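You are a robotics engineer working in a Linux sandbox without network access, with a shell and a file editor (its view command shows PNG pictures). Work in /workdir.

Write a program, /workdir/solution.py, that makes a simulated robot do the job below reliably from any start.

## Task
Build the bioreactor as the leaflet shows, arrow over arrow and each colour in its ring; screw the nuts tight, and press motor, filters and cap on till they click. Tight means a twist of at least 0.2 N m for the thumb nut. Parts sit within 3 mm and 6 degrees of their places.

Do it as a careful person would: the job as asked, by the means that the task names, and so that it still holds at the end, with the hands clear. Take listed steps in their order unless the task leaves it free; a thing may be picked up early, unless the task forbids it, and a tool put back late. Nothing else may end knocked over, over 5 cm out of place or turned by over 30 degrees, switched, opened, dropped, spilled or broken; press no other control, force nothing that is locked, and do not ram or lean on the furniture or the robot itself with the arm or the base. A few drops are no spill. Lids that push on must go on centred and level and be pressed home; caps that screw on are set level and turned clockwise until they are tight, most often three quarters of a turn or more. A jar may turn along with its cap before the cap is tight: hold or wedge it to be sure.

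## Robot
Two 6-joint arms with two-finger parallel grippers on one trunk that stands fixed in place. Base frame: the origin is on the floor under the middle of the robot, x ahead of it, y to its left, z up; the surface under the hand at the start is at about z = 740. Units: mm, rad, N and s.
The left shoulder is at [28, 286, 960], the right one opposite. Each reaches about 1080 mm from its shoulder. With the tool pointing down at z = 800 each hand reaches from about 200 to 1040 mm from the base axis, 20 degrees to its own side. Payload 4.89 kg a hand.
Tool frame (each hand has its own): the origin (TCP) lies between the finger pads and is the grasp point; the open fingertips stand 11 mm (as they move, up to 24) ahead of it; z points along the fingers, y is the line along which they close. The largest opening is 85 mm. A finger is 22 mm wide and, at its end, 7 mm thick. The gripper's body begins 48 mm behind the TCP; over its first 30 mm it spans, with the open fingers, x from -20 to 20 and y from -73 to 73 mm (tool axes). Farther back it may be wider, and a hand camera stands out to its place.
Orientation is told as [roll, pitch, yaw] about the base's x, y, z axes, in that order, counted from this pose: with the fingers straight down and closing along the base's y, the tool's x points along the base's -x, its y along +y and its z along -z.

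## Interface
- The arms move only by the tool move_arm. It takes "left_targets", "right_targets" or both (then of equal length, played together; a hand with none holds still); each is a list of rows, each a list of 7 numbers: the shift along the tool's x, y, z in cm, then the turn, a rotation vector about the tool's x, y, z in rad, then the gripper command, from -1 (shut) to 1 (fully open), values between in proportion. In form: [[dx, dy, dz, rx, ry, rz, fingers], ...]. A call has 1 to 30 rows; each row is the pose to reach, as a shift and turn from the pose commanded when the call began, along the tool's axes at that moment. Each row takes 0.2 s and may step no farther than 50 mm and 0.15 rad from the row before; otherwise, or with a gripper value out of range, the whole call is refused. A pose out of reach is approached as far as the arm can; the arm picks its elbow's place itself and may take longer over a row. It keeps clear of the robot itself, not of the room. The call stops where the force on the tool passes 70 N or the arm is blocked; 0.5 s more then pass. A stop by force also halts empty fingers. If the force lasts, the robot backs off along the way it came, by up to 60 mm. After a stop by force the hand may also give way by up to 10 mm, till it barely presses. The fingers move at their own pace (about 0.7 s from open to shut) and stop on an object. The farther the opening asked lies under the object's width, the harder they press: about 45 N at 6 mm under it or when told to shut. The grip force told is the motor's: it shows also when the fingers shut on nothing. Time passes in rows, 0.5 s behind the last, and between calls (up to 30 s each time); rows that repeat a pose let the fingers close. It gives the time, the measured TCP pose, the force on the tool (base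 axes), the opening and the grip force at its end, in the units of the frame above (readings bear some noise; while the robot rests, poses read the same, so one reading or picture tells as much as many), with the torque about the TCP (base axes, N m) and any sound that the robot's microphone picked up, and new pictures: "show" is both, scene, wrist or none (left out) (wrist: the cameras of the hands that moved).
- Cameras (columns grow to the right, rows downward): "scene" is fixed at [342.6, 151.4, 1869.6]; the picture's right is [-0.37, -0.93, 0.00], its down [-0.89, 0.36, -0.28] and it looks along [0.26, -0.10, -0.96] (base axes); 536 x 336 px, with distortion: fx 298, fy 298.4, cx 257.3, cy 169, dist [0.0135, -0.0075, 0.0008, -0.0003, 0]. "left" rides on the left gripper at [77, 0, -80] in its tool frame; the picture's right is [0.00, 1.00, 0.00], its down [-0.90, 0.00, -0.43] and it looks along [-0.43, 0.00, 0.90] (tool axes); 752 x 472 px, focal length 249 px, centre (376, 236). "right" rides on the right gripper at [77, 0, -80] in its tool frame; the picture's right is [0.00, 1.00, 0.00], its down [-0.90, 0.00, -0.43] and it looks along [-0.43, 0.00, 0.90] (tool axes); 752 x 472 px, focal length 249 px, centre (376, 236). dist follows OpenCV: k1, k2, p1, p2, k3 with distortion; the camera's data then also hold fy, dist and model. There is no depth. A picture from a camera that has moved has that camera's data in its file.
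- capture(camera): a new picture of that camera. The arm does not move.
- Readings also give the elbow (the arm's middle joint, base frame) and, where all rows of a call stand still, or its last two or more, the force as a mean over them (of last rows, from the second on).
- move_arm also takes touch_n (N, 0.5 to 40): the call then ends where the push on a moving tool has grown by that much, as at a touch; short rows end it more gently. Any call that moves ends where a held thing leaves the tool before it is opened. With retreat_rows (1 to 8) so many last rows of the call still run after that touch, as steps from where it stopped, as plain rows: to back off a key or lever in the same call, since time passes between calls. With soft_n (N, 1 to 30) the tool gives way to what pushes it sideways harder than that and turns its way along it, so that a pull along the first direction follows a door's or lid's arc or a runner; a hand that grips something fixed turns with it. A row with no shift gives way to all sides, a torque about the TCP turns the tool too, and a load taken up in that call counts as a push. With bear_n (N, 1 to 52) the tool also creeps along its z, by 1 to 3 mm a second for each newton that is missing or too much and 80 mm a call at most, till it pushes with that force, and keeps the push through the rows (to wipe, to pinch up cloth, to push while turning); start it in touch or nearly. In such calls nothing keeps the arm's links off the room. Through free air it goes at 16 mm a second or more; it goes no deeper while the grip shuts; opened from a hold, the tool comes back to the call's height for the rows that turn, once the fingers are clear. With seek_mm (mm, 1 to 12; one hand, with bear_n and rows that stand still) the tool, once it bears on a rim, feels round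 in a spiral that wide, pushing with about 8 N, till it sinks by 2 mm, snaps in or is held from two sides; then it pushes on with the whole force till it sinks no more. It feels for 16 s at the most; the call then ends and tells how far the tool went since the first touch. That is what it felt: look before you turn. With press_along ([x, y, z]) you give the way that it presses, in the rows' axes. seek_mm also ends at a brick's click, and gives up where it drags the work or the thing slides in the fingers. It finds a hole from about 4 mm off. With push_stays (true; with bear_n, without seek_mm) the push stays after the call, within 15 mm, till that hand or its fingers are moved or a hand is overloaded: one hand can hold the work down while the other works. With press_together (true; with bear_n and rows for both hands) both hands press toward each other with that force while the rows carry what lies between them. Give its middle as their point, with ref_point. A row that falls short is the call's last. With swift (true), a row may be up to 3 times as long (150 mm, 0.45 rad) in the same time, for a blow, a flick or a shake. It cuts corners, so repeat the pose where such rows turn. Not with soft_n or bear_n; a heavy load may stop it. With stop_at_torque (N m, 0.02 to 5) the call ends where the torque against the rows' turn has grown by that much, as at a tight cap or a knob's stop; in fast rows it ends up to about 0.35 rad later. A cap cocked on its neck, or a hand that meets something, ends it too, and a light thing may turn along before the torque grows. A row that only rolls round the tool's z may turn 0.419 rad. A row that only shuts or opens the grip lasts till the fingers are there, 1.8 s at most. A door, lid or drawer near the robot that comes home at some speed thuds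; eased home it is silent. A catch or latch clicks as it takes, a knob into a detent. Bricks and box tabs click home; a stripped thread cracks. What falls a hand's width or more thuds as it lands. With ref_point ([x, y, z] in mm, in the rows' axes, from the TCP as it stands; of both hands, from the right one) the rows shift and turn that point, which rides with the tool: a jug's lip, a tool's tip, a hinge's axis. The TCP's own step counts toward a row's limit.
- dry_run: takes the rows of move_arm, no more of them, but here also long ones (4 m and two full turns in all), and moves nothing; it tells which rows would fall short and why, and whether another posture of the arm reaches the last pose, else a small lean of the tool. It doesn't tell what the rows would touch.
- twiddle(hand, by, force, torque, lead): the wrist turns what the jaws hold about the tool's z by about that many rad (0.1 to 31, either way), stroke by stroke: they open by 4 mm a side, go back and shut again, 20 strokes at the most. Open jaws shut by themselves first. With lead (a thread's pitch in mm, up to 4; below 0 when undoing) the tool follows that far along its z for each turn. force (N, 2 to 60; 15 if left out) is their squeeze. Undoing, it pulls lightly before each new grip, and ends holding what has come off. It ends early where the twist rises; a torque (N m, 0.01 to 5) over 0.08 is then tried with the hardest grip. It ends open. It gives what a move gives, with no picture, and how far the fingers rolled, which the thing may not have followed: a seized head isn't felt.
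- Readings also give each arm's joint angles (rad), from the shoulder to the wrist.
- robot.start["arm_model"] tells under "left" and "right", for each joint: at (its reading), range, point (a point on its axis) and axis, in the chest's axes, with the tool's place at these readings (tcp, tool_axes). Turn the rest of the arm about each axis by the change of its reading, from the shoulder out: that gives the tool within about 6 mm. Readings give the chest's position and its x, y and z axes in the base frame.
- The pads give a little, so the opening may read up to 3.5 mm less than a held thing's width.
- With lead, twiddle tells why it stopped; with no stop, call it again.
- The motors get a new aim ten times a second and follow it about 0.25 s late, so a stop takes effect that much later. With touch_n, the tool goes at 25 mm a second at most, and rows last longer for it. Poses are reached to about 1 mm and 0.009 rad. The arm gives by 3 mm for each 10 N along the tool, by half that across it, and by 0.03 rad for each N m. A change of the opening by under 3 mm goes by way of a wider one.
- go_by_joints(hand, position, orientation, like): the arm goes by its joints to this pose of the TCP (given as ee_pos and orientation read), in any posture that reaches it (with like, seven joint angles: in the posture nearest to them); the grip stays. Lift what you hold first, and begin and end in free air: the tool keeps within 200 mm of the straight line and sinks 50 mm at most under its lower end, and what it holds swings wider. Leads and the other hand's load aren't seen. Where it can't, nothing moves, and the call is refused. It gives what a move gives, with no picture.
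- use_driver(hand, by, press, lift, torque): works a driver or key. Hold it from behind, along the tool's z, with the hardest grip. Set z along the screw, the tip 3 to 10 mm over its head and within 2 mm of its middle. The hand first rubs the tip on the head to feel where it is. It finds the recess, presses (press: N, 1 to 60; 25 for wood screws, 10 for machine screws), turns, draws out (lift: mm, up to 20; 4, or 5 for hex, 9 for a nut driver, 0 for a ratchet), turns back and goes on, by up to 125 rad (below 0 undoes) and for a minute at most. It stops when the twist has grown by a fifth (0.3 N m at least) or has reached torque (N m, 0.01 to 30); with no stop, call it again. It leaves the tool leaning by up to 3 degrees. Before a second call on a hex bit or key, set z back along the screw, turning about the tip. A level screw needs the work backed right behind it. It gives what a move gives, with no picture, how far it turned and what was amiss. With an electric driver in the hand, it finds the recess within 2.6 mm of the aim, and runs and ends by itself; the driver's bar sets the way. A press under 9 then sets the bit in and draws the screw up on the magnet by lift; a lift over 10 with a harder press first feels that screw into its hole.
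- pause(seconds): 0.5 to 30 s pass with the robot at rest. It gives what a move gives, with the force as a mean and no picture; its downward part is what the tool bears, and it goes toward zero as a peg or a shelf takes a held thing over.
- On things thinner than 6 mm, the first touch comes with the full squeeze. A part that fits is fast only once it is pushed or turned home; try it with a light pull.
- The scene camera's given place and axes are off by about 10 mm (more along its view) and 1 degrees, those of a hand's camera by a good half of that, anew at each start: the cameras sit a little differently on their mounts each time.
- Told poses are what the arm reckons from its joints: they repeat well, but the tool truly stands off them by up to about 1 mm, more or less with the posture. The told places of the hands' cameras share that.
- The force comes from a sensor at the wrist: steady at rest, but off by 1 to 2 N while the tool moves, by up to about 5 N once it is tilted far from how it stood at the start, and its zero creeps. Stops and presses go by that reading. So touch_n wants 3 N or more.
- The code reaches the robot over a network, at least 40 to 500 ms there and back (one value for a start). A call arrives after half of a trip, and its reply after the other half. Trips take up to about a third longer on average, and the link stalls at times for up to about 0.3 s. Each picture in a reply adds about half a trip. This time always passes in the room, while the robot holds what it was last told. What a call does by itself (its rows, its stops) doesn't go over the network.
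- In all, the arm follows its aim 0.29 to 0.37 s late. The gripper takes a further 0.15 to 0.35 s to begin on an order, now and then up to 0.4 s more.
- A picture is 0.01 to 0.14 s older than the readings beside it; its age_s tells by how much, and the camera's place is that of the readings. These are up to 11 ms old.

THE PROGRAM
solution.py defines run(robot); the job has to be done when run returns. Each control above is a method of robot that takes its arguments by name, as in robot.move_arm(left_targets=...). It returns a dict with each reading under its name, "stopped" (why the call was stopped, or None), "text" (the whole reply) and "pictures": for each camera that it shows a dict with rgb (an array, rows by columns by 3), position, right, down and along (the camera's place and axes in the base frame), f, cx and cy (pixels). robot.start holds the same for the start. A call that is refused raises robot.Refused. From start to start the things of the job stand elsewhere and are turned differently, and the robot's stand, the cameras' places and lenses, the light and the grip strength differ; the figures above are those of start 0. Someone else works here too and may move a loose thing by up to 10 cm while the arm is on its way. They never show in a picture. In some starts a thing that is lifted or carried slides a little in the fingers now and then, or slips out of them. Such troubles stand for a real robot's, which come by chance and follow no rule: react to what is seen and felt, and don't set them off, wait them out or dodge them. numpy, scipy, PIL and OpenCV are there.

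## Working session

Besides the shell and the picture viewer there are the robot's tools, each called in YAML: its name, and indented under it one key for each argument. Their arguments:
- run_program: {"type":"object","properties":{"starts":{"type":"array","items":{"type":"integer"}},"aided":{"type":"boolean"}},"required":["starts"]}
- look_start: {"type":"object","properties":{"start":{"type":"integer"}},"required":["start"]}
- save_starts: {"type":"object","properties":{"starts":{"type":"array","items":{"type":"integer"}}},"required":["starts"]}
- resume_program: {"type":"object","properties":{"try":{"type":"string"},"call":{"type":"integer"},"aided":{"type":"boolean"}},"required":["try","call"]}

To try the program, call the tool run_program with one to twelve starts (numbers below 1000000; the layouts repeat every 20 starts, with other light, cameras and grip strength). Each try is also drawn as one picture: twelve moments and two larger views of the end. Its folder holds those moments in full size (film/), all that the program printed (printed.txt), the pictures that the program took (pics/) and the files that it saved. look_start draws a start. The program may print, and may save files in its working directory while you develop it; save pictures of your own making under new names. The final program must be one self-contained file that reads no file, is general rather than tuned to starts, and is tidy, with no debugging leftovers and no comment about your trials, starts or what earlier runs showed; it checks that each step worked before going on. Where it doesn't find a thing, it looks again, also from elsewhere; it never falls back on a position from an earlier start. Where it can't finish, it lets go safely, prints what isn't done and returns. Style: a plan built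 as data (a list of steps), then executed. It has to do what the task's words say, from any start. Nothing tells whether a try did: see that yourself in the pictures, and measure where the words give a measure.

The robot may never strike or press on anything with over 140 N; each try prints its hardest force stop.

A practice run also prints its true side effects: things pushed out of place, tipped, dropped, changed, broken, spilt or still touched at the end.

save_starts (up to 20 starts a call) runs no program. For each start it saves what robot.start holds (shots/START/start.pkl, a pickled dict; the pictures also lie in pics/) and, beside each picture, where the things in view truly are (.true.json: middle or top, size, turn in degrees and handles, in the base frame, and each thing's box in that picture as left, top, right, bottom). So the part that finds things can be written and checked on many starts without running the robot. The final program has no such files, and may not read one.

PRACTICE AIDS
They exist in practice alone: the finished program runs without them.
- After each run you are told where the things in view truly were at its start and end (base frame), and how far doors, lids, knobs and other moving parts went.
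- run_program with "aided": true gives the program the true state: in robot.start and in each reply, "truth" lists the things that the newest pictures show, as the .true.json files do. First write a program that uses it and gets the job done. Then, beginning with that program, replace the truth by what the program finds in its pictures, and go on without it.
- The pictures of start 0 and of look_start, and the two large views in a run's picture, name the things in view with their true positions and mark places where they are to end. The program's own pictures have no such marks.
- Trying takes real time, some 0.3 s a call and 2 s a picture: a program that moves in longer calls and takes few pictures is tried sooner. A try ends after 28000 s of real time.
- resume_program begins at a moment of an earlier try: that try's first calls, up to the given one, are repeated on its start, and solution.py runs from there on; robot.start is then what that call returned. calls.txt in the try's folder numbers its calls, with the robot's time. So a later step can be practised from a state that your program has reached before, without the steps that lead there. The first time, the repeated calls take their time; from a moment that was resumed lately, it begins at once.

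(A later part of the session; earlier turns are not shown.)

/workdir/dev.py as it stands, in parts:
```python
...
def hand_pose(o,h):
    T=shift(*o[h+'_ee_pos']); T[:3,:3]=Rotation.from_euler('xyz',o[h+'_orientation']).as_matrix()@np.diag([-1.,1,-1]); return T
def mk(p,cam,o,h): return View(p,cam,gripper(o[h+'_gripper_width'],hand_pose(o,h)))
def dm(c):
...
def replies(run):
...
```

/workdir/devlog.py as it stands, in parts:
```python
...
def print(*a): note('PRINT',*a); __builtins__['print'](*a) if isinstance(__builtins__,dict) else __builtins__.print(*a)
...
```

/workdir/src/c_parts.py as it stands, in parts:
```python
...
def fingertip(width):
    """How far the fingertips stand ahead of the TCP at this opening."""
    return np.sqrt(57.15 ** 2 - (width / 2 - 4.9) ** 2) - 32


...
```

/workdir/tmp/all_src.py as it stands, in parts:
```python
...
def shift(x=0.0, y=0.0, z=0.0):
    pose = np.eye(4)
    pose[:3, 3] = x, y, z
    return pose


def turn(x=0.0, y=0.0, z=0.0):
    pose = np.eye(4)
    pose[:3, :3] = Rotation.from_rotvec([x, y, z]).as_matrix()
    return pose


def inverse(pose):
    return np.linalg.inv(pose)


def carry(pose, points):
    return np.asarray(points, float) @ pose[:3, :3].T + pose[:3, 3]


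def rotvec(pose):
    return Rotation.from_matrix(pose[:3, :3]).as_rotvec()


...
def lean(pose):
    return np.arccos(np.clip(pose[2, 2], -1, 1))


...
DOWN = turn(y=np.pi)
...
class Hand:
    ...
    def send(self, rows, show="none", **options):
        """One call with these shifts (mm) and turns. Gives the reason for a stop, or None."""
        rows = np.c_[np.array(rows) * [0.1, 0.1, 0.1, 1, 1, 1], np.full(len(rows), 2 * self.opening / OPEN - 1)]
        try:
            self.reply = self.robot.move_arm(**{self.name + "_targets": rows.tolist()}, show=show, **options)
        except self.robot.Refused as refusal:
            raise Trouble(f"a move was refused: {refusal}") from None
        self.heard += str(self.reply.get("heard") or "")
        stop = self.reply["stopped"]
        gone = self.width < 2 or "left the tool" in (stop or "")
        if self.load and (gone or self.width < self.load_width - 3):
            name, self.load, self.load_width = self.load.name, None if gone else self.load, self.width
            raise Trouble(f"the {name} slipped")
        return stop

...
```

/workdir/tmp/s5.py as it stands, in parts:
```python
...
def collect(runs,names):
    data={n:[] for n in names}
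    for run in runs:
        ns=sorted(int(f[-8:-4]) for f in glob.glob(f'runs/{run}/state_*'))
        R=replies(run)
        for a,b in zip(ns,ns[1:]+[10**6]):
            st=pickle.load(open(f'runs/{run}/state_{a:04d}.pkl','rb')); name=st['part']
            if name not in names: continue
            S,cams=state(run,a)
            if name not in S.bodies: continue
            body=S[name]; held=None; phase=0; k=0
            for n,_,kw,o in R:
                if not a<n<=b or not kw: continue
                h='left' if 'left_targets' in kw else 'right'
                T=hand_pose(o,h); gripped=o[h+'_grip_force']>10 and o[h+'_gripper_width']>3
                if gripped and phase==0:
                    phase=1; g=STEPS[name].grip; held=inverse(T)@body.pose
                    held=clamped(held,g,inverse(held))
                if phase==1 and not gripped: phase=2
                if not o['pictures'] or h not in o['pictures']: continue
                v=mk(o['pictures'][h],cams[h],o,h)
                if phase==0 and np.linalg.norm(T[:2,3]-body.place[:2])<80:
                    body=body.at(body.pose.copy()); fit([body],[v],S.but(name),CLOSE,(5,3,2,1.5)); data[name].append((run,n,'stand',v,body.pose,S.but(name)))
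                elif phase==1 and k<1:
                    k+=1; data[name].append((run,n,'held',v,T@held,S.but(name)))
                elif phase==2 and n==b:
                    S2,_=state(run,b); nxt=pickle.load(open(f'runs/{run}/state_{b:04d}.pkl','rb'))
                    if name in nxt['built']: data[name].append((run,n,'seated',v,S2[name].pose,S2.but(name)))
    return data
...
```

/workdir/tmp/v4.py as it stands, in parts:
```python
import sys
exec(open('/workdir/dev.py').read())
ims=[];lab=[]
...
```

```bash
cd /workdir && ./lg 014_start10 "STATE 202" "step stirrer" | head -0; grep -E "STATE|run down|tightened|PRINT" runs/014_start10/calls.log | head -40; ./lg 014_start10 "nuts cpu" "step stirrer" | grep -vE "refit" | sed -E 's/ o=\[[^,]*,[^,]*,([^]]*)\]/ yaw=\1/; s/ref_point=\[[^]]*\]//' | cut -c1-190
```

```text
   >> STATE 13 yellow bottle cpu 23 wall 90
   >> STATE 26 green bottle cpu 26 wall 154
   >> STATE 37 blue bottle cpu 28 wall 189
   >> STATE 48 vessel cpu 31 wall 229
   >> STATE 61 gasket cpu 35 wall 282
   >> STATE 73 head plate cpu 42 wall 346
   >> STATE 87 nut 1 cpu 45 wall 428
   >>   run down 32.00096403605173
   >> STATE 125 nut 2 cpu 50 wall 635
   >>   run down 32.0001882506179
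   >> STATE 162 nut 3 cpu 55 wall 951
   >>   run down 31.999717333428624
   >> STATE 201 nuts cpu 59 wall 1371
   >>   tightened nut 3 11.708784264008079 True
   >>   tightened nut 2 6.457263513581125 True
   >>   tightened nut 1 7.130335181335096 True
   >>   tightened nut 3 0.11576823592084717 True
   >>   tightened nut 2 1.4372797185425803 True
   >>   tightened nut 1 0.10141940190267158 True
   >>   tightened nut 3 0.10452148999297894 True
   >> STATE 276 stirrer cpu 73 wall 2051
   >> STATE 290 temperature probe cpu 75 wall 2095
   >> PRINT temperature probe: the temperature probe does not go in
   >> STATE 320 survey cpu 79 wall 2345
   >> STATE 359 temperature probe cpu 95 wall 2514
   >> PRINT temperature probe: the temperature probe is nowhere to be seen
   >> STATE 359 survey cpu 95 wall 2514
   >> STATE 399 temperature probe cpu 109 wall 2700
   >> PRINT temperature probe: the temperature probe is nowhere to be seen
   >> STATE 399 survey cpu 109 wall 2700
   >> STATE 439 temperature probe cpu 122 wall 2870
   >> PRINT temperature probe: the temperature probe is nowhere to be seen
   >> STATE 439 survey cpu 122 wall 2870
 >> STATE 201 nuts cpu 59 wall 1371
#202 l P -> t=614.1 p=[854.8,52.1,924.9] yaw=-0.346 F=[-0.9,-0.9,0.1] Tz=0.06 w=34.8 g=0.0
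#203 l touch_n=5 -> t=616.3 p=[855.4,50.3,899.3] yaw=-0.348 F=[-1.0,-0.9,0.4] Tz=0.08 w=34.8 g=0.0
#204 l  -> t=620.0 p=[857.6,45.6,899.5] yaw=1.449 F=[-0.7,-1.1,-0.3] Tz=0.02 w=34.8 g=0.0
#205 l -> t=621.6 p=[857.1,46.0,900.1] yaw=1.456 F=[-3.1,-0.6,0.5] Tz=0.02 w=26.8 g=25.6
#206 l stop_at_torque=0.28 bear_n=3  -> t=628.3 p=[859.5,52.7,899.5] yaw=-2.024 F=[-8.4,4.6,0.5] Tz=0.03 w=26.8 g=26.1
#207 l -> t=630.1 p=[859.5,52.8,899.5] yaw=-2.024 F=[-1.1,-0.8,-0.7] Tz=0.05 w=34.8 g=0.2
#208 l  -> t=636.3 p=[861.5,43.4,899.4] yaw=1.477 F=[-3.4,0.7,-0.5] Tz=-0.01 w=35.5 g=1.2
#209 l -> t=638.0 p=[857.2,43.7,899.9] yaw=1.478 F=[-18.0,3.3,2.6] Tz=0.1 w=26.0 g=25.5
#210 l stop_at_torque=0.2 bear_n=3  -> t=644.7 p=[860.4,52.9,899.5] yaw=-2.006 F=[-21.4,3.9,2.0] Tz=0.01 w=26.5 g=26.2
#211 l -> t=647.0 p=[860.3,53.0,899.5] yaw=-2.004 F=[-0.4,-1.2,-0.2] Tz=0.02 w=35.2 g=0.1
#212 l  -> t=653.1 p=[863.4,45.8,899.4] yaw=1.498 F=[-9.4,3.9,1.3] Tz=-0.02 w=37.2 g=4.9
#213 l -> t=654.8 p=[859.5,45.2,899.7] yaw=1.501 F=[-22.2,4.5,3.2] Tz=0.12 w=26.0 g=26.2
#214 l stop_at_torque=0.18 bear_n=3  -> t=661.6 p=[862.7,52.7,899.2] yaw=-1.981 F=[-11.4,5.7,1.6] Tz=0.12 w=26.5 g=25.9
#215 l -> t=663.5 p=[862.6,52.7,899.2] yaw=-1.981 F=[-0.5,-0.9,-0.1] Tz=0.02 w=35.2 g=0.0
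#216 l  -> t=669.6 p=[859.5,42.7,900.0] yaw=1.416 F=[-0.7,-1.0,-0.9] Tz=0.01 w=35.2 g=0.0
#217 l -> t=671.1 p=[859.9,42.7,900.1] yaw=1.416 F=[1.4,-1.6,0.0] Tz=0.0 w=26.8 g=25.6
#218 l stop_at_torque=0.3 bear_n=3  -> t=674.5 p=[853.9,45.6,899.3] yaw=0.56 F=[0.3,-1.2,0.5] Tz=-0.12 w=26.0 g=26.5 STOP=8 the torque grew by the amount asked
 >> tightened nut 3 11.708784264008079 True
#219 l -> t=676.0 p=[853.9,45.5,899.3] yaw=0.574 F=[-0.3,-1.3,0.2] Tz=0.06 w=32.5 g=0.0
#220 l P -> t=678.0 p=[854.1,45.5,954.2] yaw=0.574 F=[-0.8,-1.1,0.2] Tz=0.03 w=32.5 g=0.1
#222 r P -> t=690.2 p=[855.5,-69.6,925.4] yaw=0.346 F=[-0.8,0.3,0.3] Tz=0.0 w=34.8 g=0.1
#223 r touch_n=5 -> t=692.5 p=[855.7,-68.8,899.1] yaw=0.338 F=[-0.9,0.3,0.5] Tz=-0.02 w=34.8 g=0.0
#224 r  -> t=696.6 p=[861.8,-70.7,900.5] yaw=2.339 F=[-0.1,1.0,-0.9] Tz=0.01 w=34.8 g=0.0
#225 r -> t=698.2 p=[861.4,-71.0,900.3] yaw=2.337 F=[-3.0,-1.3,0.0] Tz=0.0 w=26.5 g=26.0
#226 r stop_at_torque=0.3 bear_n=3  -> t=704.9 p=[857.8,-65.2,899.4] yaw=-1.136 F=[-4.7,-9.1,3.5] Tz=0.05 w=26.0 g=25.8
#227 r -> t=707.2 p=[857.8,-65.1,899.4] yaw=-1.136 F=[-0.4,0.0,0.5] Tz=0.01 w=35.2 g=0.1
#228 r  -> t=713.3 p=[862.6,-66.9,899.1] yaw=2.365 F=[-0.5,0.6,-0.7] Tz=-0.01 w=35.2 g=0.0
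#229 r -> t=714.9 p=[860.1,-69.6,899.3] yaw=2.362 F=[-9.5,-7.2,1.7] Tz=0.02 w=26.8 g=26.5
#230 r stop_at_torque=0.28 bear_n=3  -> t=721.8 p=[861.6,-69.0,898.8] yaw=-0.4 F=[-2.2,-2.6,2.7] Tz=-0.2 w=26.0 g=25.8 STOP=25 the torque grew by the amount asked
 >> tightened nut 2 6.457263513581125 True
#231 r -> t=723.5 p=[861.6,-69.0,898.7] yaw=-0.394 F=[-0.4,0.1,0.8] Tz=0.01 w=32.5 g=0.1
#232 r P -> t=725.5 p=[861.5,-69.3,953.5] yaw=-0.394 F=[-0.1,0.0,0.4] Tz=0.0 w=32.5 g=0.1
#233 r P -> t=729.7 p=[747.1,-6.2,922.6] yaw=0.335 F=[-0.3,0.5,-0.1] Tz=0.0 w=35.2 g=0.0
#234 r touch_n=5 -> t=731.8 p=[745.9,-6.7,898.1] yaw=0.335 F=[-0.2,0.1,0.3] Tz=0.0 w=35.2 g=0.0
#235 r -> t=733.3 p=[746.7,-7.2,899.0] yaw=0.335 F=[1.0,-1.7,1.4] Tz=0.01 w=26.0 g=25.4
#236 r stop_at_torque=0.29 bear_n=3 -> t=739.3 p=[746.9,-7.2,898.5] yaw=-2.564 F=[3.5,-0.6,2.5] Tz=0.02 w=26.0 g=26.0
#237 r -> t=741.1 p=[746.9,-7.2,898.5] yaw=-2.566 F=[-0.4,0.5,0.0] Tz=0.0 w=35.2 g=0.0
#238 r -> t=745.3 p=[746.4,-7.1,897.2] yaw=-3.039 F=[-0.4,0.6,-0.1] Tz=-0.01 w=35.2 g=0.1
#239 r -> t=746.9 p=[746.4,-7.4,897.1] yaw=-3.041 F=[-0.3,-2.0,0.5] Tz=-0.04 w=26.0 g=25.4
#240 r stop_at_torque=0.33 bear_n=3 -> t=754.9 p=[746.9,-7.4,896.3] yaw=-0.238 F=[3.1,0.2,3.2] Tz=0.22 w=26.0 g=25.7
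#241 r -> t=756.8 p=[746.9,-7.4,896.3] yaw=-0.241 F=[0.2,0.4,-0.1] Tz=0.0 w=35.5 g=0.0
#242 r -> t=759.8 p=[746.1,-7.5,897.3] yaw=-3.018 F=[-0.2,0.5,0.1] Tz=-0.01 w=35.5 g=0.0
#243 r -> t=761.4 p=[746.1,-7.5,897.3] yaw=-3.021 F=[-0.1,-1.0,0.2] Tz=0.0 w=26.8 g=26.0
#244 r stop_at_torque=0.3 bear_n=3 -> t=764.4 p=[746.4,-7.4,896.6] yaw=2.51 F=[-0.6,0.1,0.9] Tz=-0.2 w=26.0 g=25.9 STOP=7 the torque grew by the amount asked
 >> tightened nut 1 7.130335181335096 True
#245 r -> t=766.2 p=[746.4,-7.4,896.6] yaw=2.52 F=[0.2,0.5,-0.2] Tz=-0.01 w=32.5 g=0.1
#246 r P -> t=768.3 p=[746.6,-7.1,951.5] yaw=2.52 F=[-0.1,0.7,-0.3] Tz=0.0 w=32.5 g=0.1
#248 l P -> t=781.6 p=[855.5,52.0,924.5] yaw=-0.361 F=[-0.8,-1.1,0.0] Tz=0.08 w=35.5 g=0.1
#249 l touch_n=5 -> t=783.9 p=[859.1,51.1,899.9] yaw=-0.37 F=[-0.9,-1.3,0.0] Tz=0.08 w=35.5 g=0.1
#250 l  -> t=787.7 p=[861.9,46.1,899.3] yaw=1.332 F=[-0.9,-1.2,-0.8] Tz=0.01 w=35.5 g=0.1
#251 l -> t=789.2 p=[860.6,46.4,899.7] yaw=1.33 F=[-4.7,0.2,-0.2] Tz=0.03 w=26.5 g=25.6
#252 l stop_at_torque=0.27 bear_n=3  -> t=790.5 p=[860.1,46.4,899.3] yaw=1.215 F=[2.1,-1.3,-0.5] Tz=-0.15 w=26.0 g=25.9 STOP=3 the torque grew by the amount asked
 >> tightened nut 3 0.11576823592084717 True
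#253 l -> t=792.0 p=[860.1,46.4,899.4] yaw=1.225 F=[-0.5,-1.2,-0.9] Tz=0.03 w=32.5 g=0.1
#254 l P -> t=794.0 p=[860.9,46.1,954.1] yaw=1.225 F=[-0.4,-1.1,-1.2] Tz=0.01 w=32.5 g=0.0
#256 r P -> t=806.1 p=[855.9,-69.0,924.6] yaw=0.325 F=[-0.6,0.7,0.4] Tz=-0.03 w=35.2 g=0.1
#257 r touch_n=5 -> t=808.2 p=[856.0,-69.0,899.7] yaw=0.335 F=[-0.3,0.1,0.5] Tz=-0.02 w=35.2 g=0.1
#258 r  -> t=812.4 p=[862.2,-70.2,899.0] yaw=2.44 F=[-0.3,0.2,-0.6] Tz=-0.01 w=35.2 g=0.0
#259 r -> t=814.1 p=[861.9,-71.0,899.8] yaw=2.437 F=[-1.9,-1.2,-0.4] Tz=0.0 w=26.8 g=25.8
#260 r stop_at_torque=0.3 bear_n=3  -> t=820.3 p=[857.3,-70.4,898.5] yaw=1.03 F=[1.4,-0.5,-0.1] Tz=-0.18 w=26.5 g=25.8 STOP=13 the torque grew by the amount asked
 >> tightened nut 2 1.4372797185425803 True
#261 r -> t=821.8 p=[857.4,-70.4,898.5] yaw=1.04 F=[-0.5,0.0,-0.2] Tz=-0.02 w=32.5 g=0.0
#262 r P -> t=823.8 p=[857.1,-70.4,953.6] yaw=1.04 F=[-0.5,0.3,-0.3] Tz=-0.03 w=32.5 g=0.1
#263 r P -> t=828.1 p=[747.8,-7.0,922.7] yaw=0.328 F=[-0.6,0.3,0.5] Tz=0.01 w=35.2 g=0.0
#264 r touch_n=5 -> t=830.2 p=[747.3,-7.8,898.1] yaw=0.337 F=[-0.3,0.3,0.1] Tz=0.0 w=35.2 g=0.1
#265 r -> t=831.8 p=[747.0,-7.3,898.1] yaw=0.338 F=[-0.9,2.8,0.0] Tz=0.02 w=26.5 g=26.3
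#266 r stop_at_torque=0.28 bear_n=3 -> t=833.1 p=[747.1,-7.3,898.0] yaw=0.236 F=[0.1,1.3,0.4] Tz=-0.07 w=26.5 g=25.3 STOP=3 the torque grew by the amount asked
 >> tightened nut 1 0.10141940190267158 True
#267 r -> t=834.5 p=[747.1,-7.3,898.0] yaw=0.237 F=[-0.2,-0.2,0.2] Tz=-0.01 w=32.5 g=0.0
#268 r P -> t=836.6 p=[747.4,-7.3,953.2] yaw=0.237 F=[-0.4,0.5,-0.2] Tz=-0.01 w=32.5 g=0.1
#270 l P -> t=849.1 p=[858.2,51.8,924.7] yaw=-0.361 F=[-0.7,-1.0,0.0] Tz=0.08 w=34.8 g=0.0
#271 l touch_n=5 -> t=851.1 p=[859.2,51.2,899.9] yaw=-0.372 F=[-1.2,-0.7,-0.1] Tz=0.07 w=34.8 g=0.1
#272 l  -> t=854.9 p=[861.8,47.1,899.2] yaw=1.33 F=[-0.7,-1.4,-0.8] Tz=0.03 w=34.8 g=0.0
#273 l -> t=856.4 p=[860.7,47.0,899.4] yaw=1.326 F=[-2.9,-0.6,0.1] Tz=0.03 w=26.5 g=25.6
#274 l stop_at_torque=0.27 bear_n=3  -> t=857.7 p=[860.7,46.7,898.8] yaw=1.222 F=[1.6,-0.9,-0.8] Tz=-0.17 w=26.0 g=25.7 STOP=3 the torque grew by the amount asked
 >> tightened nut 3 0.10452148999297894 True
#275 l -> t=859.4 p=[860.7,46.7,898.8] yaw=1.234 F=[-0.5,-1.0,-0.7] Tz=0.01 w=32.5 g=0.1
#276 l P -> t=861.4 p=[855.9,48.2,953.6] yaw=1.234 F=[-0.7,-0.9,-0.9] Tz=0.01 w=32.5 g=0.1
 >> STATE 276 stirrer cpu 73 wall 2051Traceback (most recent call last):
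  File "<stdin>", line 13, in <module>
BrokenPipeError: [Errno 32] Broken pipe
```

```bash
cd /workdir && cat > tmp/e2.py <<'EOF'
import sys
exec(open('/workdir/dev.py').read())
R=replies(sys.argv[1]); a,b=int(sys.argv[2]),int(sys.argv[3]); prev={}
np.set_printoptions(precision=2,suppress=True)
for n,name,k,o in R:
    if k and a<=n<=b:
        h='left' if 'left_targets' in k else 'right'; row=np.array(k[h+'_targets'][-1]); P=prev[h]
        ref=np.array(k.get('ref_point',[0,0,0]))
        want=P@shift(*ref)@shift(*(10*row[:3]))@turn(*row[3:6])@shift(*-ref)
        T=hand_pose(o,h)
        print(n,h[0],'n',len(k[h+'_targets']),'ang %.2f'%np.linalg.norm(row[3:6]),'ref' if 'ref_point' in k else '   ','bear' if 'bear_n' in k else '    ','err',(T-want)[:3,3],1000*rotvec(T@inverse(want)).round(3),'axis',carry(T,[0,0,fingertip(27)-6]),'lean %.3f'%lean(T@DOWN),'F',o[h+'_force'],'T',o[h+'_torque'],'w',o[h+'_gripper_width'],'STOP' if o['stopped'] else '')
    for h in ('left','right'):
        if h+'_ee_pos' in o: prev[h]=hand_pose(o,h)
EOF
python3 tmp/e2.py 014_start10 202 232; python3 tmp/e2.py 014_start10 93 124
```

```text
202 l n 22 ang 2.66          err [0.01 0.89 0.16] [-1.  2.  0.] axis [858.38  50.77 906.8 ] lean 0.208 F [-0.9, -0.9, 0.1] T [0.1, -0.11, 0.06] w 34.8 
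203 l n 6 ang 0.00          err [ 0.31 -0.61 -0.44] [-1.  2.  0.] axis [858.98  48.96 881.2 ] lean 0.208 F [-1.0, -0.9, 0.4] T [0.11, -0.11, 0.08] w 34.8 
204 l n 14 ang 1.80 ref      err [-0.89  0.43 -0.23] [-2. -3. -4.] axis [858.15  49.34 881.39] lean 0.206 F [-0.7, -1.1, -0.3] T [0.14, -0.11, 0.02] w 34.8 
205 l n 1 ang 0.00          err [-0.5  0.4  0.6] [2. 3. 8.] axis [857.57  49.79 882.  ] lean 0.208 F [-3.1, -0.6, 0.5] T [0.18, -0.05, 0.02] w 26.8 
206 l n 29 ang 3.48 ref bear err [-2.23  1.57 -0.6 ] [ 8.  7. -2.] axis [857.66  49.43 881.39] lean 0.204 F [-8.4, 4.6, 0.5] T [0.33, 0.13, 0.03] w 26.8 
207 l n 1 ang 0.00          err [-0.   0.1  0. ] [-0.  0.  0.] axis [857.66  49.53 881.39] lean 0.204 F [-1.1, -0.8, -0.7] T [0.08, -0.17, 0.05] w 34.8 
208 l n 26 ang 3.50 ref      err [ 1.66 -1.69 -0.33] [-8. -8. -1.] axis [862.23  46.97 881.26] lean 0.198 F [-3.4, 0.7, -0.5] T [0.18, -0.04, -0.01] w 35.5 
209 l n 1 ang 0.00          err [-4.3  0.3  0.5] [ 4. 16.  4.] axis [857.61  47.33 881.77] lean 0.199 F [-18.0, 3.3, 2.6] T [0.24, 0.3, 0.1] w 26.0 
210 l n 29 ang 3.48 ref bear err [-2.   -0.44 -0.4 ] [-0.  4. -5.] axis [858.71  49.61 881.37] lean 0.201 F [-21.4, 3.9, 2.0] T [0.29, 0.38, 0.01] w 26.5 
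211 l n 1 ang 0.00          err [-0.1  0.1  0. ] [0. 1. 2.] axis [858.6   49.72 881.37] lean 0.201 F [-0.4, -1.2, -0.2] T [0.17, -0.06, 0.02] w 35.2 
212 l n 26 ang 3.50 ref      err [ 4.14  1.18 -0.33] [  6. -17.  -1.] axis [864.16  49.57 881.31] lean 0.210 F [-9.4, 3.9, 1.3] T [0.25, 0.13, -0.02] w 37.2 
213 l n 1 ang 0.00          err [-3.9 -0.6  0.3] [-4. 15.  6.] axis [859.96  48.91 881.58] lean 0.203 F [-22.2, 4.5, 3.2] T [0.3, 0.41, 0.12] w 26.0 
214 l n 29 ang 3.48 ref bear err [ 2.96  0.02 -0.5 ] [  2. -10.  -0.] axis [861.21  49.4  881.06] lean 0.197 F [-11.4, 5.7, 1.6] T [0.27, 0.13, 0.12] w 26.5 
215 l n 1 ang 0.00          err [-0.1  0.  -0. ] [-0. -0. -0.] axis [861.11  49.4  881.06] lean 0.197 F [-0.5, -0.9, -0.1] T [0.11, -0.07, 0.02] w 35.2 
216 l n 26 ang 3.40 ref      err [ 2.97 -1.72  0.27] [ -9. -10.  -5.] axis [860.29  46.11 881.84] lean 0.191 F [-0.7, -1.0, -0.9] T [0.16, -0.12, 0.01] w 35.2 
217 l n 1 ang 0.00          err [ 0.4 -0.   0.1] [-0. -2. -0.] axis [860.73  46.11 881.94] lean 0.191 F [1.4, -1.6, 0.0] T [0.18, -0.16, 0.0] w 26.8 
218 l n 29 ang 3.48 ref bear err [-6.29 -9.58 -0.8 ] [   0.  -11. 2625.] axis [857.05  47.36 881.16] lean 0.196 F [0.3, -1.2, 0.5] T [0.22, 0.01, -0.12] w 26.0 STOP
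219 l n 1 ang 0.00          err [-0.  -0.1  0. ] [-1.  1. 14.] axis [857.01  47.29 881.15] lean 0.195 F [-0.3, -1.3, 0.2] T [0.17, -0.02, 0.06] w 32.5 
220 l n 6 ang 0.00          err [ 0.2 -0.  -0.1] [-0.  0. -0.] axis [857.21  47.29 936.05] lean 0.195 F [-0.8, -1.1, 0.2] T [0.14, -0.11, 0.03] w 32.5 
221 l n 23 ang 0.44          err [ 2.   1.7 -2.2] [-5. -3.  0.] axis [ 442.05  561.62 1039.3 ] lean 0.005 F [-0.3, -1.4, -0.3] T [0.24, -0.04, 0.02] w 85.2 
222 r n 22 ang 0.56          err [ 0.64 -0.12  0.26] [-1.  3. -4.] axis [859.06 -68.32 907.29] lean 0.206 F [-0.8, 0.3, 0.3] T [-0.05, -0.11, 0.0] w 34.8 
223 r n 6 ang 0.01          err [-0.02 -0.2  -0.64] [ 2. -5.  2.] axis [859.42 -67.49 881.03] lean 0.215 F [-0.9, 0.3, 0.5] T [-0.06, -0.13, -0.02] w 34.8 
224 r n 16 ang 2.00 ref      err [-0.36 -0.37  0.73] [ 1. -3.  0.] axis [859.11 -67.84 882.42] lean 0.214 F [-0.1, 1.0, -0.9] T [-0.11, 0.01, 0.01] w 34.8 
225 r n 1 ang 0.00          err [-0.4 -0.3 -0.2] [-1.  1. -2.] axis [858.7  -68.14 882.22] lean 0.214 F [-3.0, -1.3, 0.0] T [-0.16, 0.03, 0.0] w 26.5 
226 r n 29 ang 3.48 ref bear err [-0.92 -1.67 -0.9 ] [-6. 10.  4.] axis [859.23 -68.89 881.33] lean 0.215 F [-4.7, -9.1, 3.5] T [-0.14, 0.12, 0.05] w 26.0 
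227 r n 1 ang 0.00          err [0.  0.1 0. ] [ 1. -2.  0.] axis [859.26 -68.77 881.33] lean 0.215 F [-0.4, 0.0, 0.5] T [0.0, -0.05, 0.01] w 35.2 
228 r n 26 ang 3.50 ref      err [ 0.82  2.36 -0.67] [ 3. -9. -1.] axis [860.11 -63.91 881.02] lean 0.212 F [-0.5, 0.6, -0.7] T [-0.05, -0.04, -0.01] w 35.2 
229 r n 1 ang 0.00          err [-2.5 -2.7  0.2] [-6.  8. -1.] axis [857.46 -66.71 881.22] lean 0.213 F [-9.5, -7.2, 1.7] T [-0.15, 0.2, 0.02] w 26.8 
230 r n 29 ang 3.48 ref bear err [ 2.11 -3.72 -0.5 ] [ -9.   2. 716.] axis [865.15 -70.88 880.74] lean 0.219 F [-2.2, -2.6, 2.7] T [-0.13, -0.03, -0.2] w 26.0 STOP
231 r n 1 ang 0.00          err [ 0.  -0.  -0.1] [1. 2. 6.] axis [865.13 -70.85 880.63] lean 0.217 F [-0.4, 0.1, 0.8] T [-0.01, -0.05, 0.01] w 32.5 
232 r n 6 ang 0.00          err [-0.1 -0.3 -0.2] [0. 0. 0.] axis [865.03 -71.15 935.43] lean 0.217 F [-0.1, 0.0, 0.4] T [-0.02, -0.01, 0.0] w 32.5 
93 r n 17 ang 0.35          err [-1.03  0.62  0.41] [ 4. -4.  0.] axis [743.94  -9.15 903.4 ] lean 0.004 F [-0.2, 0.6, 0.4] T [-0.09, -0.03, 0.0] w 26.5 
94 r n 2 ang 0.01          err [ 0.38 -0.5   0.06] [-5.  0. -1.] axis [744.86 -10.41 894.1 ] lean 0.006 F [-0.1, 0.4, -0.1] T [-0.05, -0.01, 0.01] w 26.5 
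95 r n 2 ang 0.01          err [-0.23 -0.7  -0.2 ] [ 2. -3.  5.] axis [744.33 -11.07 891.5 ] lean 0.002 F [0.1, 0.2, 0.0] T [-0.03, 0.02, 0.01] w 26.5 
96 r n 2 ang 0.01          err [ 0.27  0.7  -0.2 ] [-5.  0. -4.] axis [744.76  -9.81 889.1 ] lean 0.006 F [0.0, 0.3, 0.0] T [-0.05, 0.02, 0.01] w 26.5 
97 r n 12 ang 0.01          err [-0.63  0.2   6.  ] [ 6.  5. -3.] axis [743.77 -10.11 880.9 ] lean 0.009 F [0.1, 0.7, 0.5] T [-0.06, 0.04, 0.02] w 26.5 STOP
98 r n 1 ang 0.00          err [-0. -0.  0.] [0. 0. 0.] axis [743.77 -10.11 880.9 ] lean 0.009 F [0.1, 0.1, 0.0] T [-0.01, 0.01, 0.04] w 26.5 
99 r n 8 ang 2.90     bear err [ 0.5  0.2 -0.7] [ 1. -7.  4.] axis [744.39  -9.89 880.2 ] lean 0.006 F [1.2, 3.2, 1.6] T [0.03, -0.03, 0.02] w 26.5 
100 r n 1 ang 0.00          err [-0.2 -0.7 -1.1] [-1.  1.  0.] axis [744.18 -10.6  879.1 ] lean 0.005 F [0.1, 0.4, -0.4] T [-0.05, 0.02, 0.01] w 35.2 
101 r n 15 ang 5.30          err [-0.3   0.4  -0.19] [-1.  7.  2.] axis [743.95  -9.52 879.4 ] lean 0.009 F [0.3, 0.0, -0.1] T [0.0, 0.05, 0.0] w 35.2 
102 r n 1 ang 0.00          err [-0.1 -0.3 -0.1] [-1.  0. -2.] axis [743.85  -9.84 879.3 ] lean 0.009 F [-1.0, -1.1, -0.1] T [-0.08, -0.01, -0.01] w 26.0 
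103 r n 13 ang 5.10     bear err [ 0.2 -0.3 -1.6] [-2. -1. -3.] axis [744.07 -10.17 877.7 ] lean 0.007 F [1.1, -0.3, 2.6] T [-0.01, 0.07, 0.04] w 26.0 
104 r n 1 ang 0.00          err [-0.  -0.1 -1. ] [ 1. -1.  2.] axis [744.09 -10.25 876.7 ] lean 0.006 F [0.1, 0.3, 0.5] T [-0.05, 0.02, 0.02] w 34.8 
105 r n 15 ang 5.60          err [ 0.3   0.3  -0.27] [-2.  3.  4.] axis [744.33  -9.88 879.3 ] lean 0.009 F [0.3, 0.4, 0.3] T [-0.05, 0.05, 0.0] w 34.8 
106 r n 1 ang 0.00          err [-0.1 -0.2 -0.1] [-2. -0. -2.] axis [744.23 -10.12 879.2 ] lean 0.009 F [0.4, -1.3, -0.1] T [-0.05, 0.06, 0.01] w 26.8 
107 r n 15 ang 5.80          err [ 0.1 -0.2 -0.5] [ 3. -3. -1.] axis [744.39 -10.26 878.7 ] lean 0.006 F [-0.2, -0.2, -0.1] T [0.03, -0.01, 0.01] w 26.8 
108 r n 1 ang 0.00          err [-0.1  0.3  0.9] [-0.  0. -0.] axis [744.29  -9.96 879.6 ] lean 0.006 F [0.1, 0.4, 0.3] T [-0.06, 0.03, 0.01] w 35.5 
109 r n 16 ang 5.80          err [-0.1   0.5  -0.27] [-1. -3.  3.] axis [744.34  -9.79 879.3 ] lean 0.003 F [-0.1, 0.0, -0.4] T [0.0, -0.01, 0.02] w 35.5 
110 r n 1 ang 0.00          err [ 0.  -0.1  0.1] [-1. -0. -4.] axis [744.34  -9.91 879.4 ] lean 0.003 F [-0.1, -0.7, -0.2] T [-0.04, -0.03, 0.0] w 26.8 
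111 r n 15 ang 5.80          err [ 0.1 -0.1 -0.7] [ 7. -1.  5.] axis [744.46  -9.87 878.7 ] lean 0.007 F [-0.3, 0.1, -2.2] T [-0.01, -0.02, 0.02] w 26.8 
112 r n 1 ang 0.00          err [0.1 0.  0.9] [ 0. -0.  0.] axis [744.56  -9.87 879.6 ] lean 0.007 F [0.1, 0.2, 0.0] T [-0.04, 0.03, 0.01] w 35.5 
113 r n 16 ang 5.80          err [ 0.1  -0.   -0.27] [-8.  7.  1.] axis [744.43 -10.02 879.3 ] lean 0.009 F [-0.1, 0.4, -0.4] T [-0.05, 0.0, 0.0] w 35.5 
114 r n 1 ang 0.00          err [ 0.  -0.1 -0.1] [ 9. -3. -2.] axis [744.49  -9.95 879.2 ] lean 0.010 F [0.0, 0.0, 0.1] T [-0.01, -0.01, 0.01] w 26.8 
115 r n 15 ang 5.80          err [-0.2  0.2 -0.3] [-8.  3. -7.] axis [744.24  -9.9  878.9 ] lean 0.009 F [0.2, 0.6, -0.2] T [-0.09, 0.0, 0.02] w 26.8 
116 r n 1 ang 0.00          err [-0.  -0.   0.4] [-0.  0.  2.] axis [744.24  -9.9  879.3 ] lean 0.009 F [0.2, 0.4, -0.1] T [-0.06, 0.03, 0.01] w 35.2 
117 r n 16 ang 5.80          err [-0.6   0.    0.23] [ 1. -1.  1.] axis [743.67  -9.88 879.8 ] lean 0.007 F [-0.3, 0.3, -0.1] T [-0.04, -0.02, -0.01] w 35.2 
118 r n 1 ang 0.00          err [ 0.1 -0.1 -0.1] [ 1.  0. -0.] axis [743.77  -9.96 879.7 ] lean 0.008 F [-0.4, 0.3, 0.1] T [-0.1, -0.07, 0.02] w 26.5 
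119 r n 15 ang 5.80          err [ 0.3 -0.2 -0.7] [-1. -3.  1.] axis [744.12 -10.19 879.  ] lean 0.004 F [0.3, 0.3, -2.3] T [-0.03, 0.07, 0.04] w 26.5 
120 r n 1 ang 0.00          err [-0.1 -0.   1.2] [-0. -0.  2.] axis [744.02 -10.19 880.2 ] lean 0.004 F [0.0, 0.0, 0.2] T [-0.01, 0.01, 0.0] w 35.2 
121 r n 4 ang 0.99          err [ 0.    0.   -0.67] [4. 1. 0.] axis [744.11 -10.11 878.9 ] lean 0.007 F [0.4, 0.7, 0.0] T [-0.1, 0.07, 0.0] w 35.2 
122 r n 1 ang 0.00          err [ 0.1 -0.1  0.2] [ 0. -1. -1.] axis [744.22 -10.21 879.1 ] lean 0.006 F [0.3, 0.1, -0.1] T [-0.05, -0.07, 0.02] w 26.8 
123 r n 2 ang 0.79          err [-0.1  0.1 -0.2] [-1. -3. -0.] axis [744.17 -10.12 878.9 ] lean 0.004 F [-0.4, -0.3, -0.2] T [-0.02, 0.03, 0.03] w 26.8 
124 r n 1 ang 0.00          err [ 0. -0.  0.] [-0.  0.  0.] axis [744.17 -10.12 878.9 ] lean 0.004 F [0.0, -0.5, 0.4] T [0.06, 0.0, 0.01] w 33.2 
```

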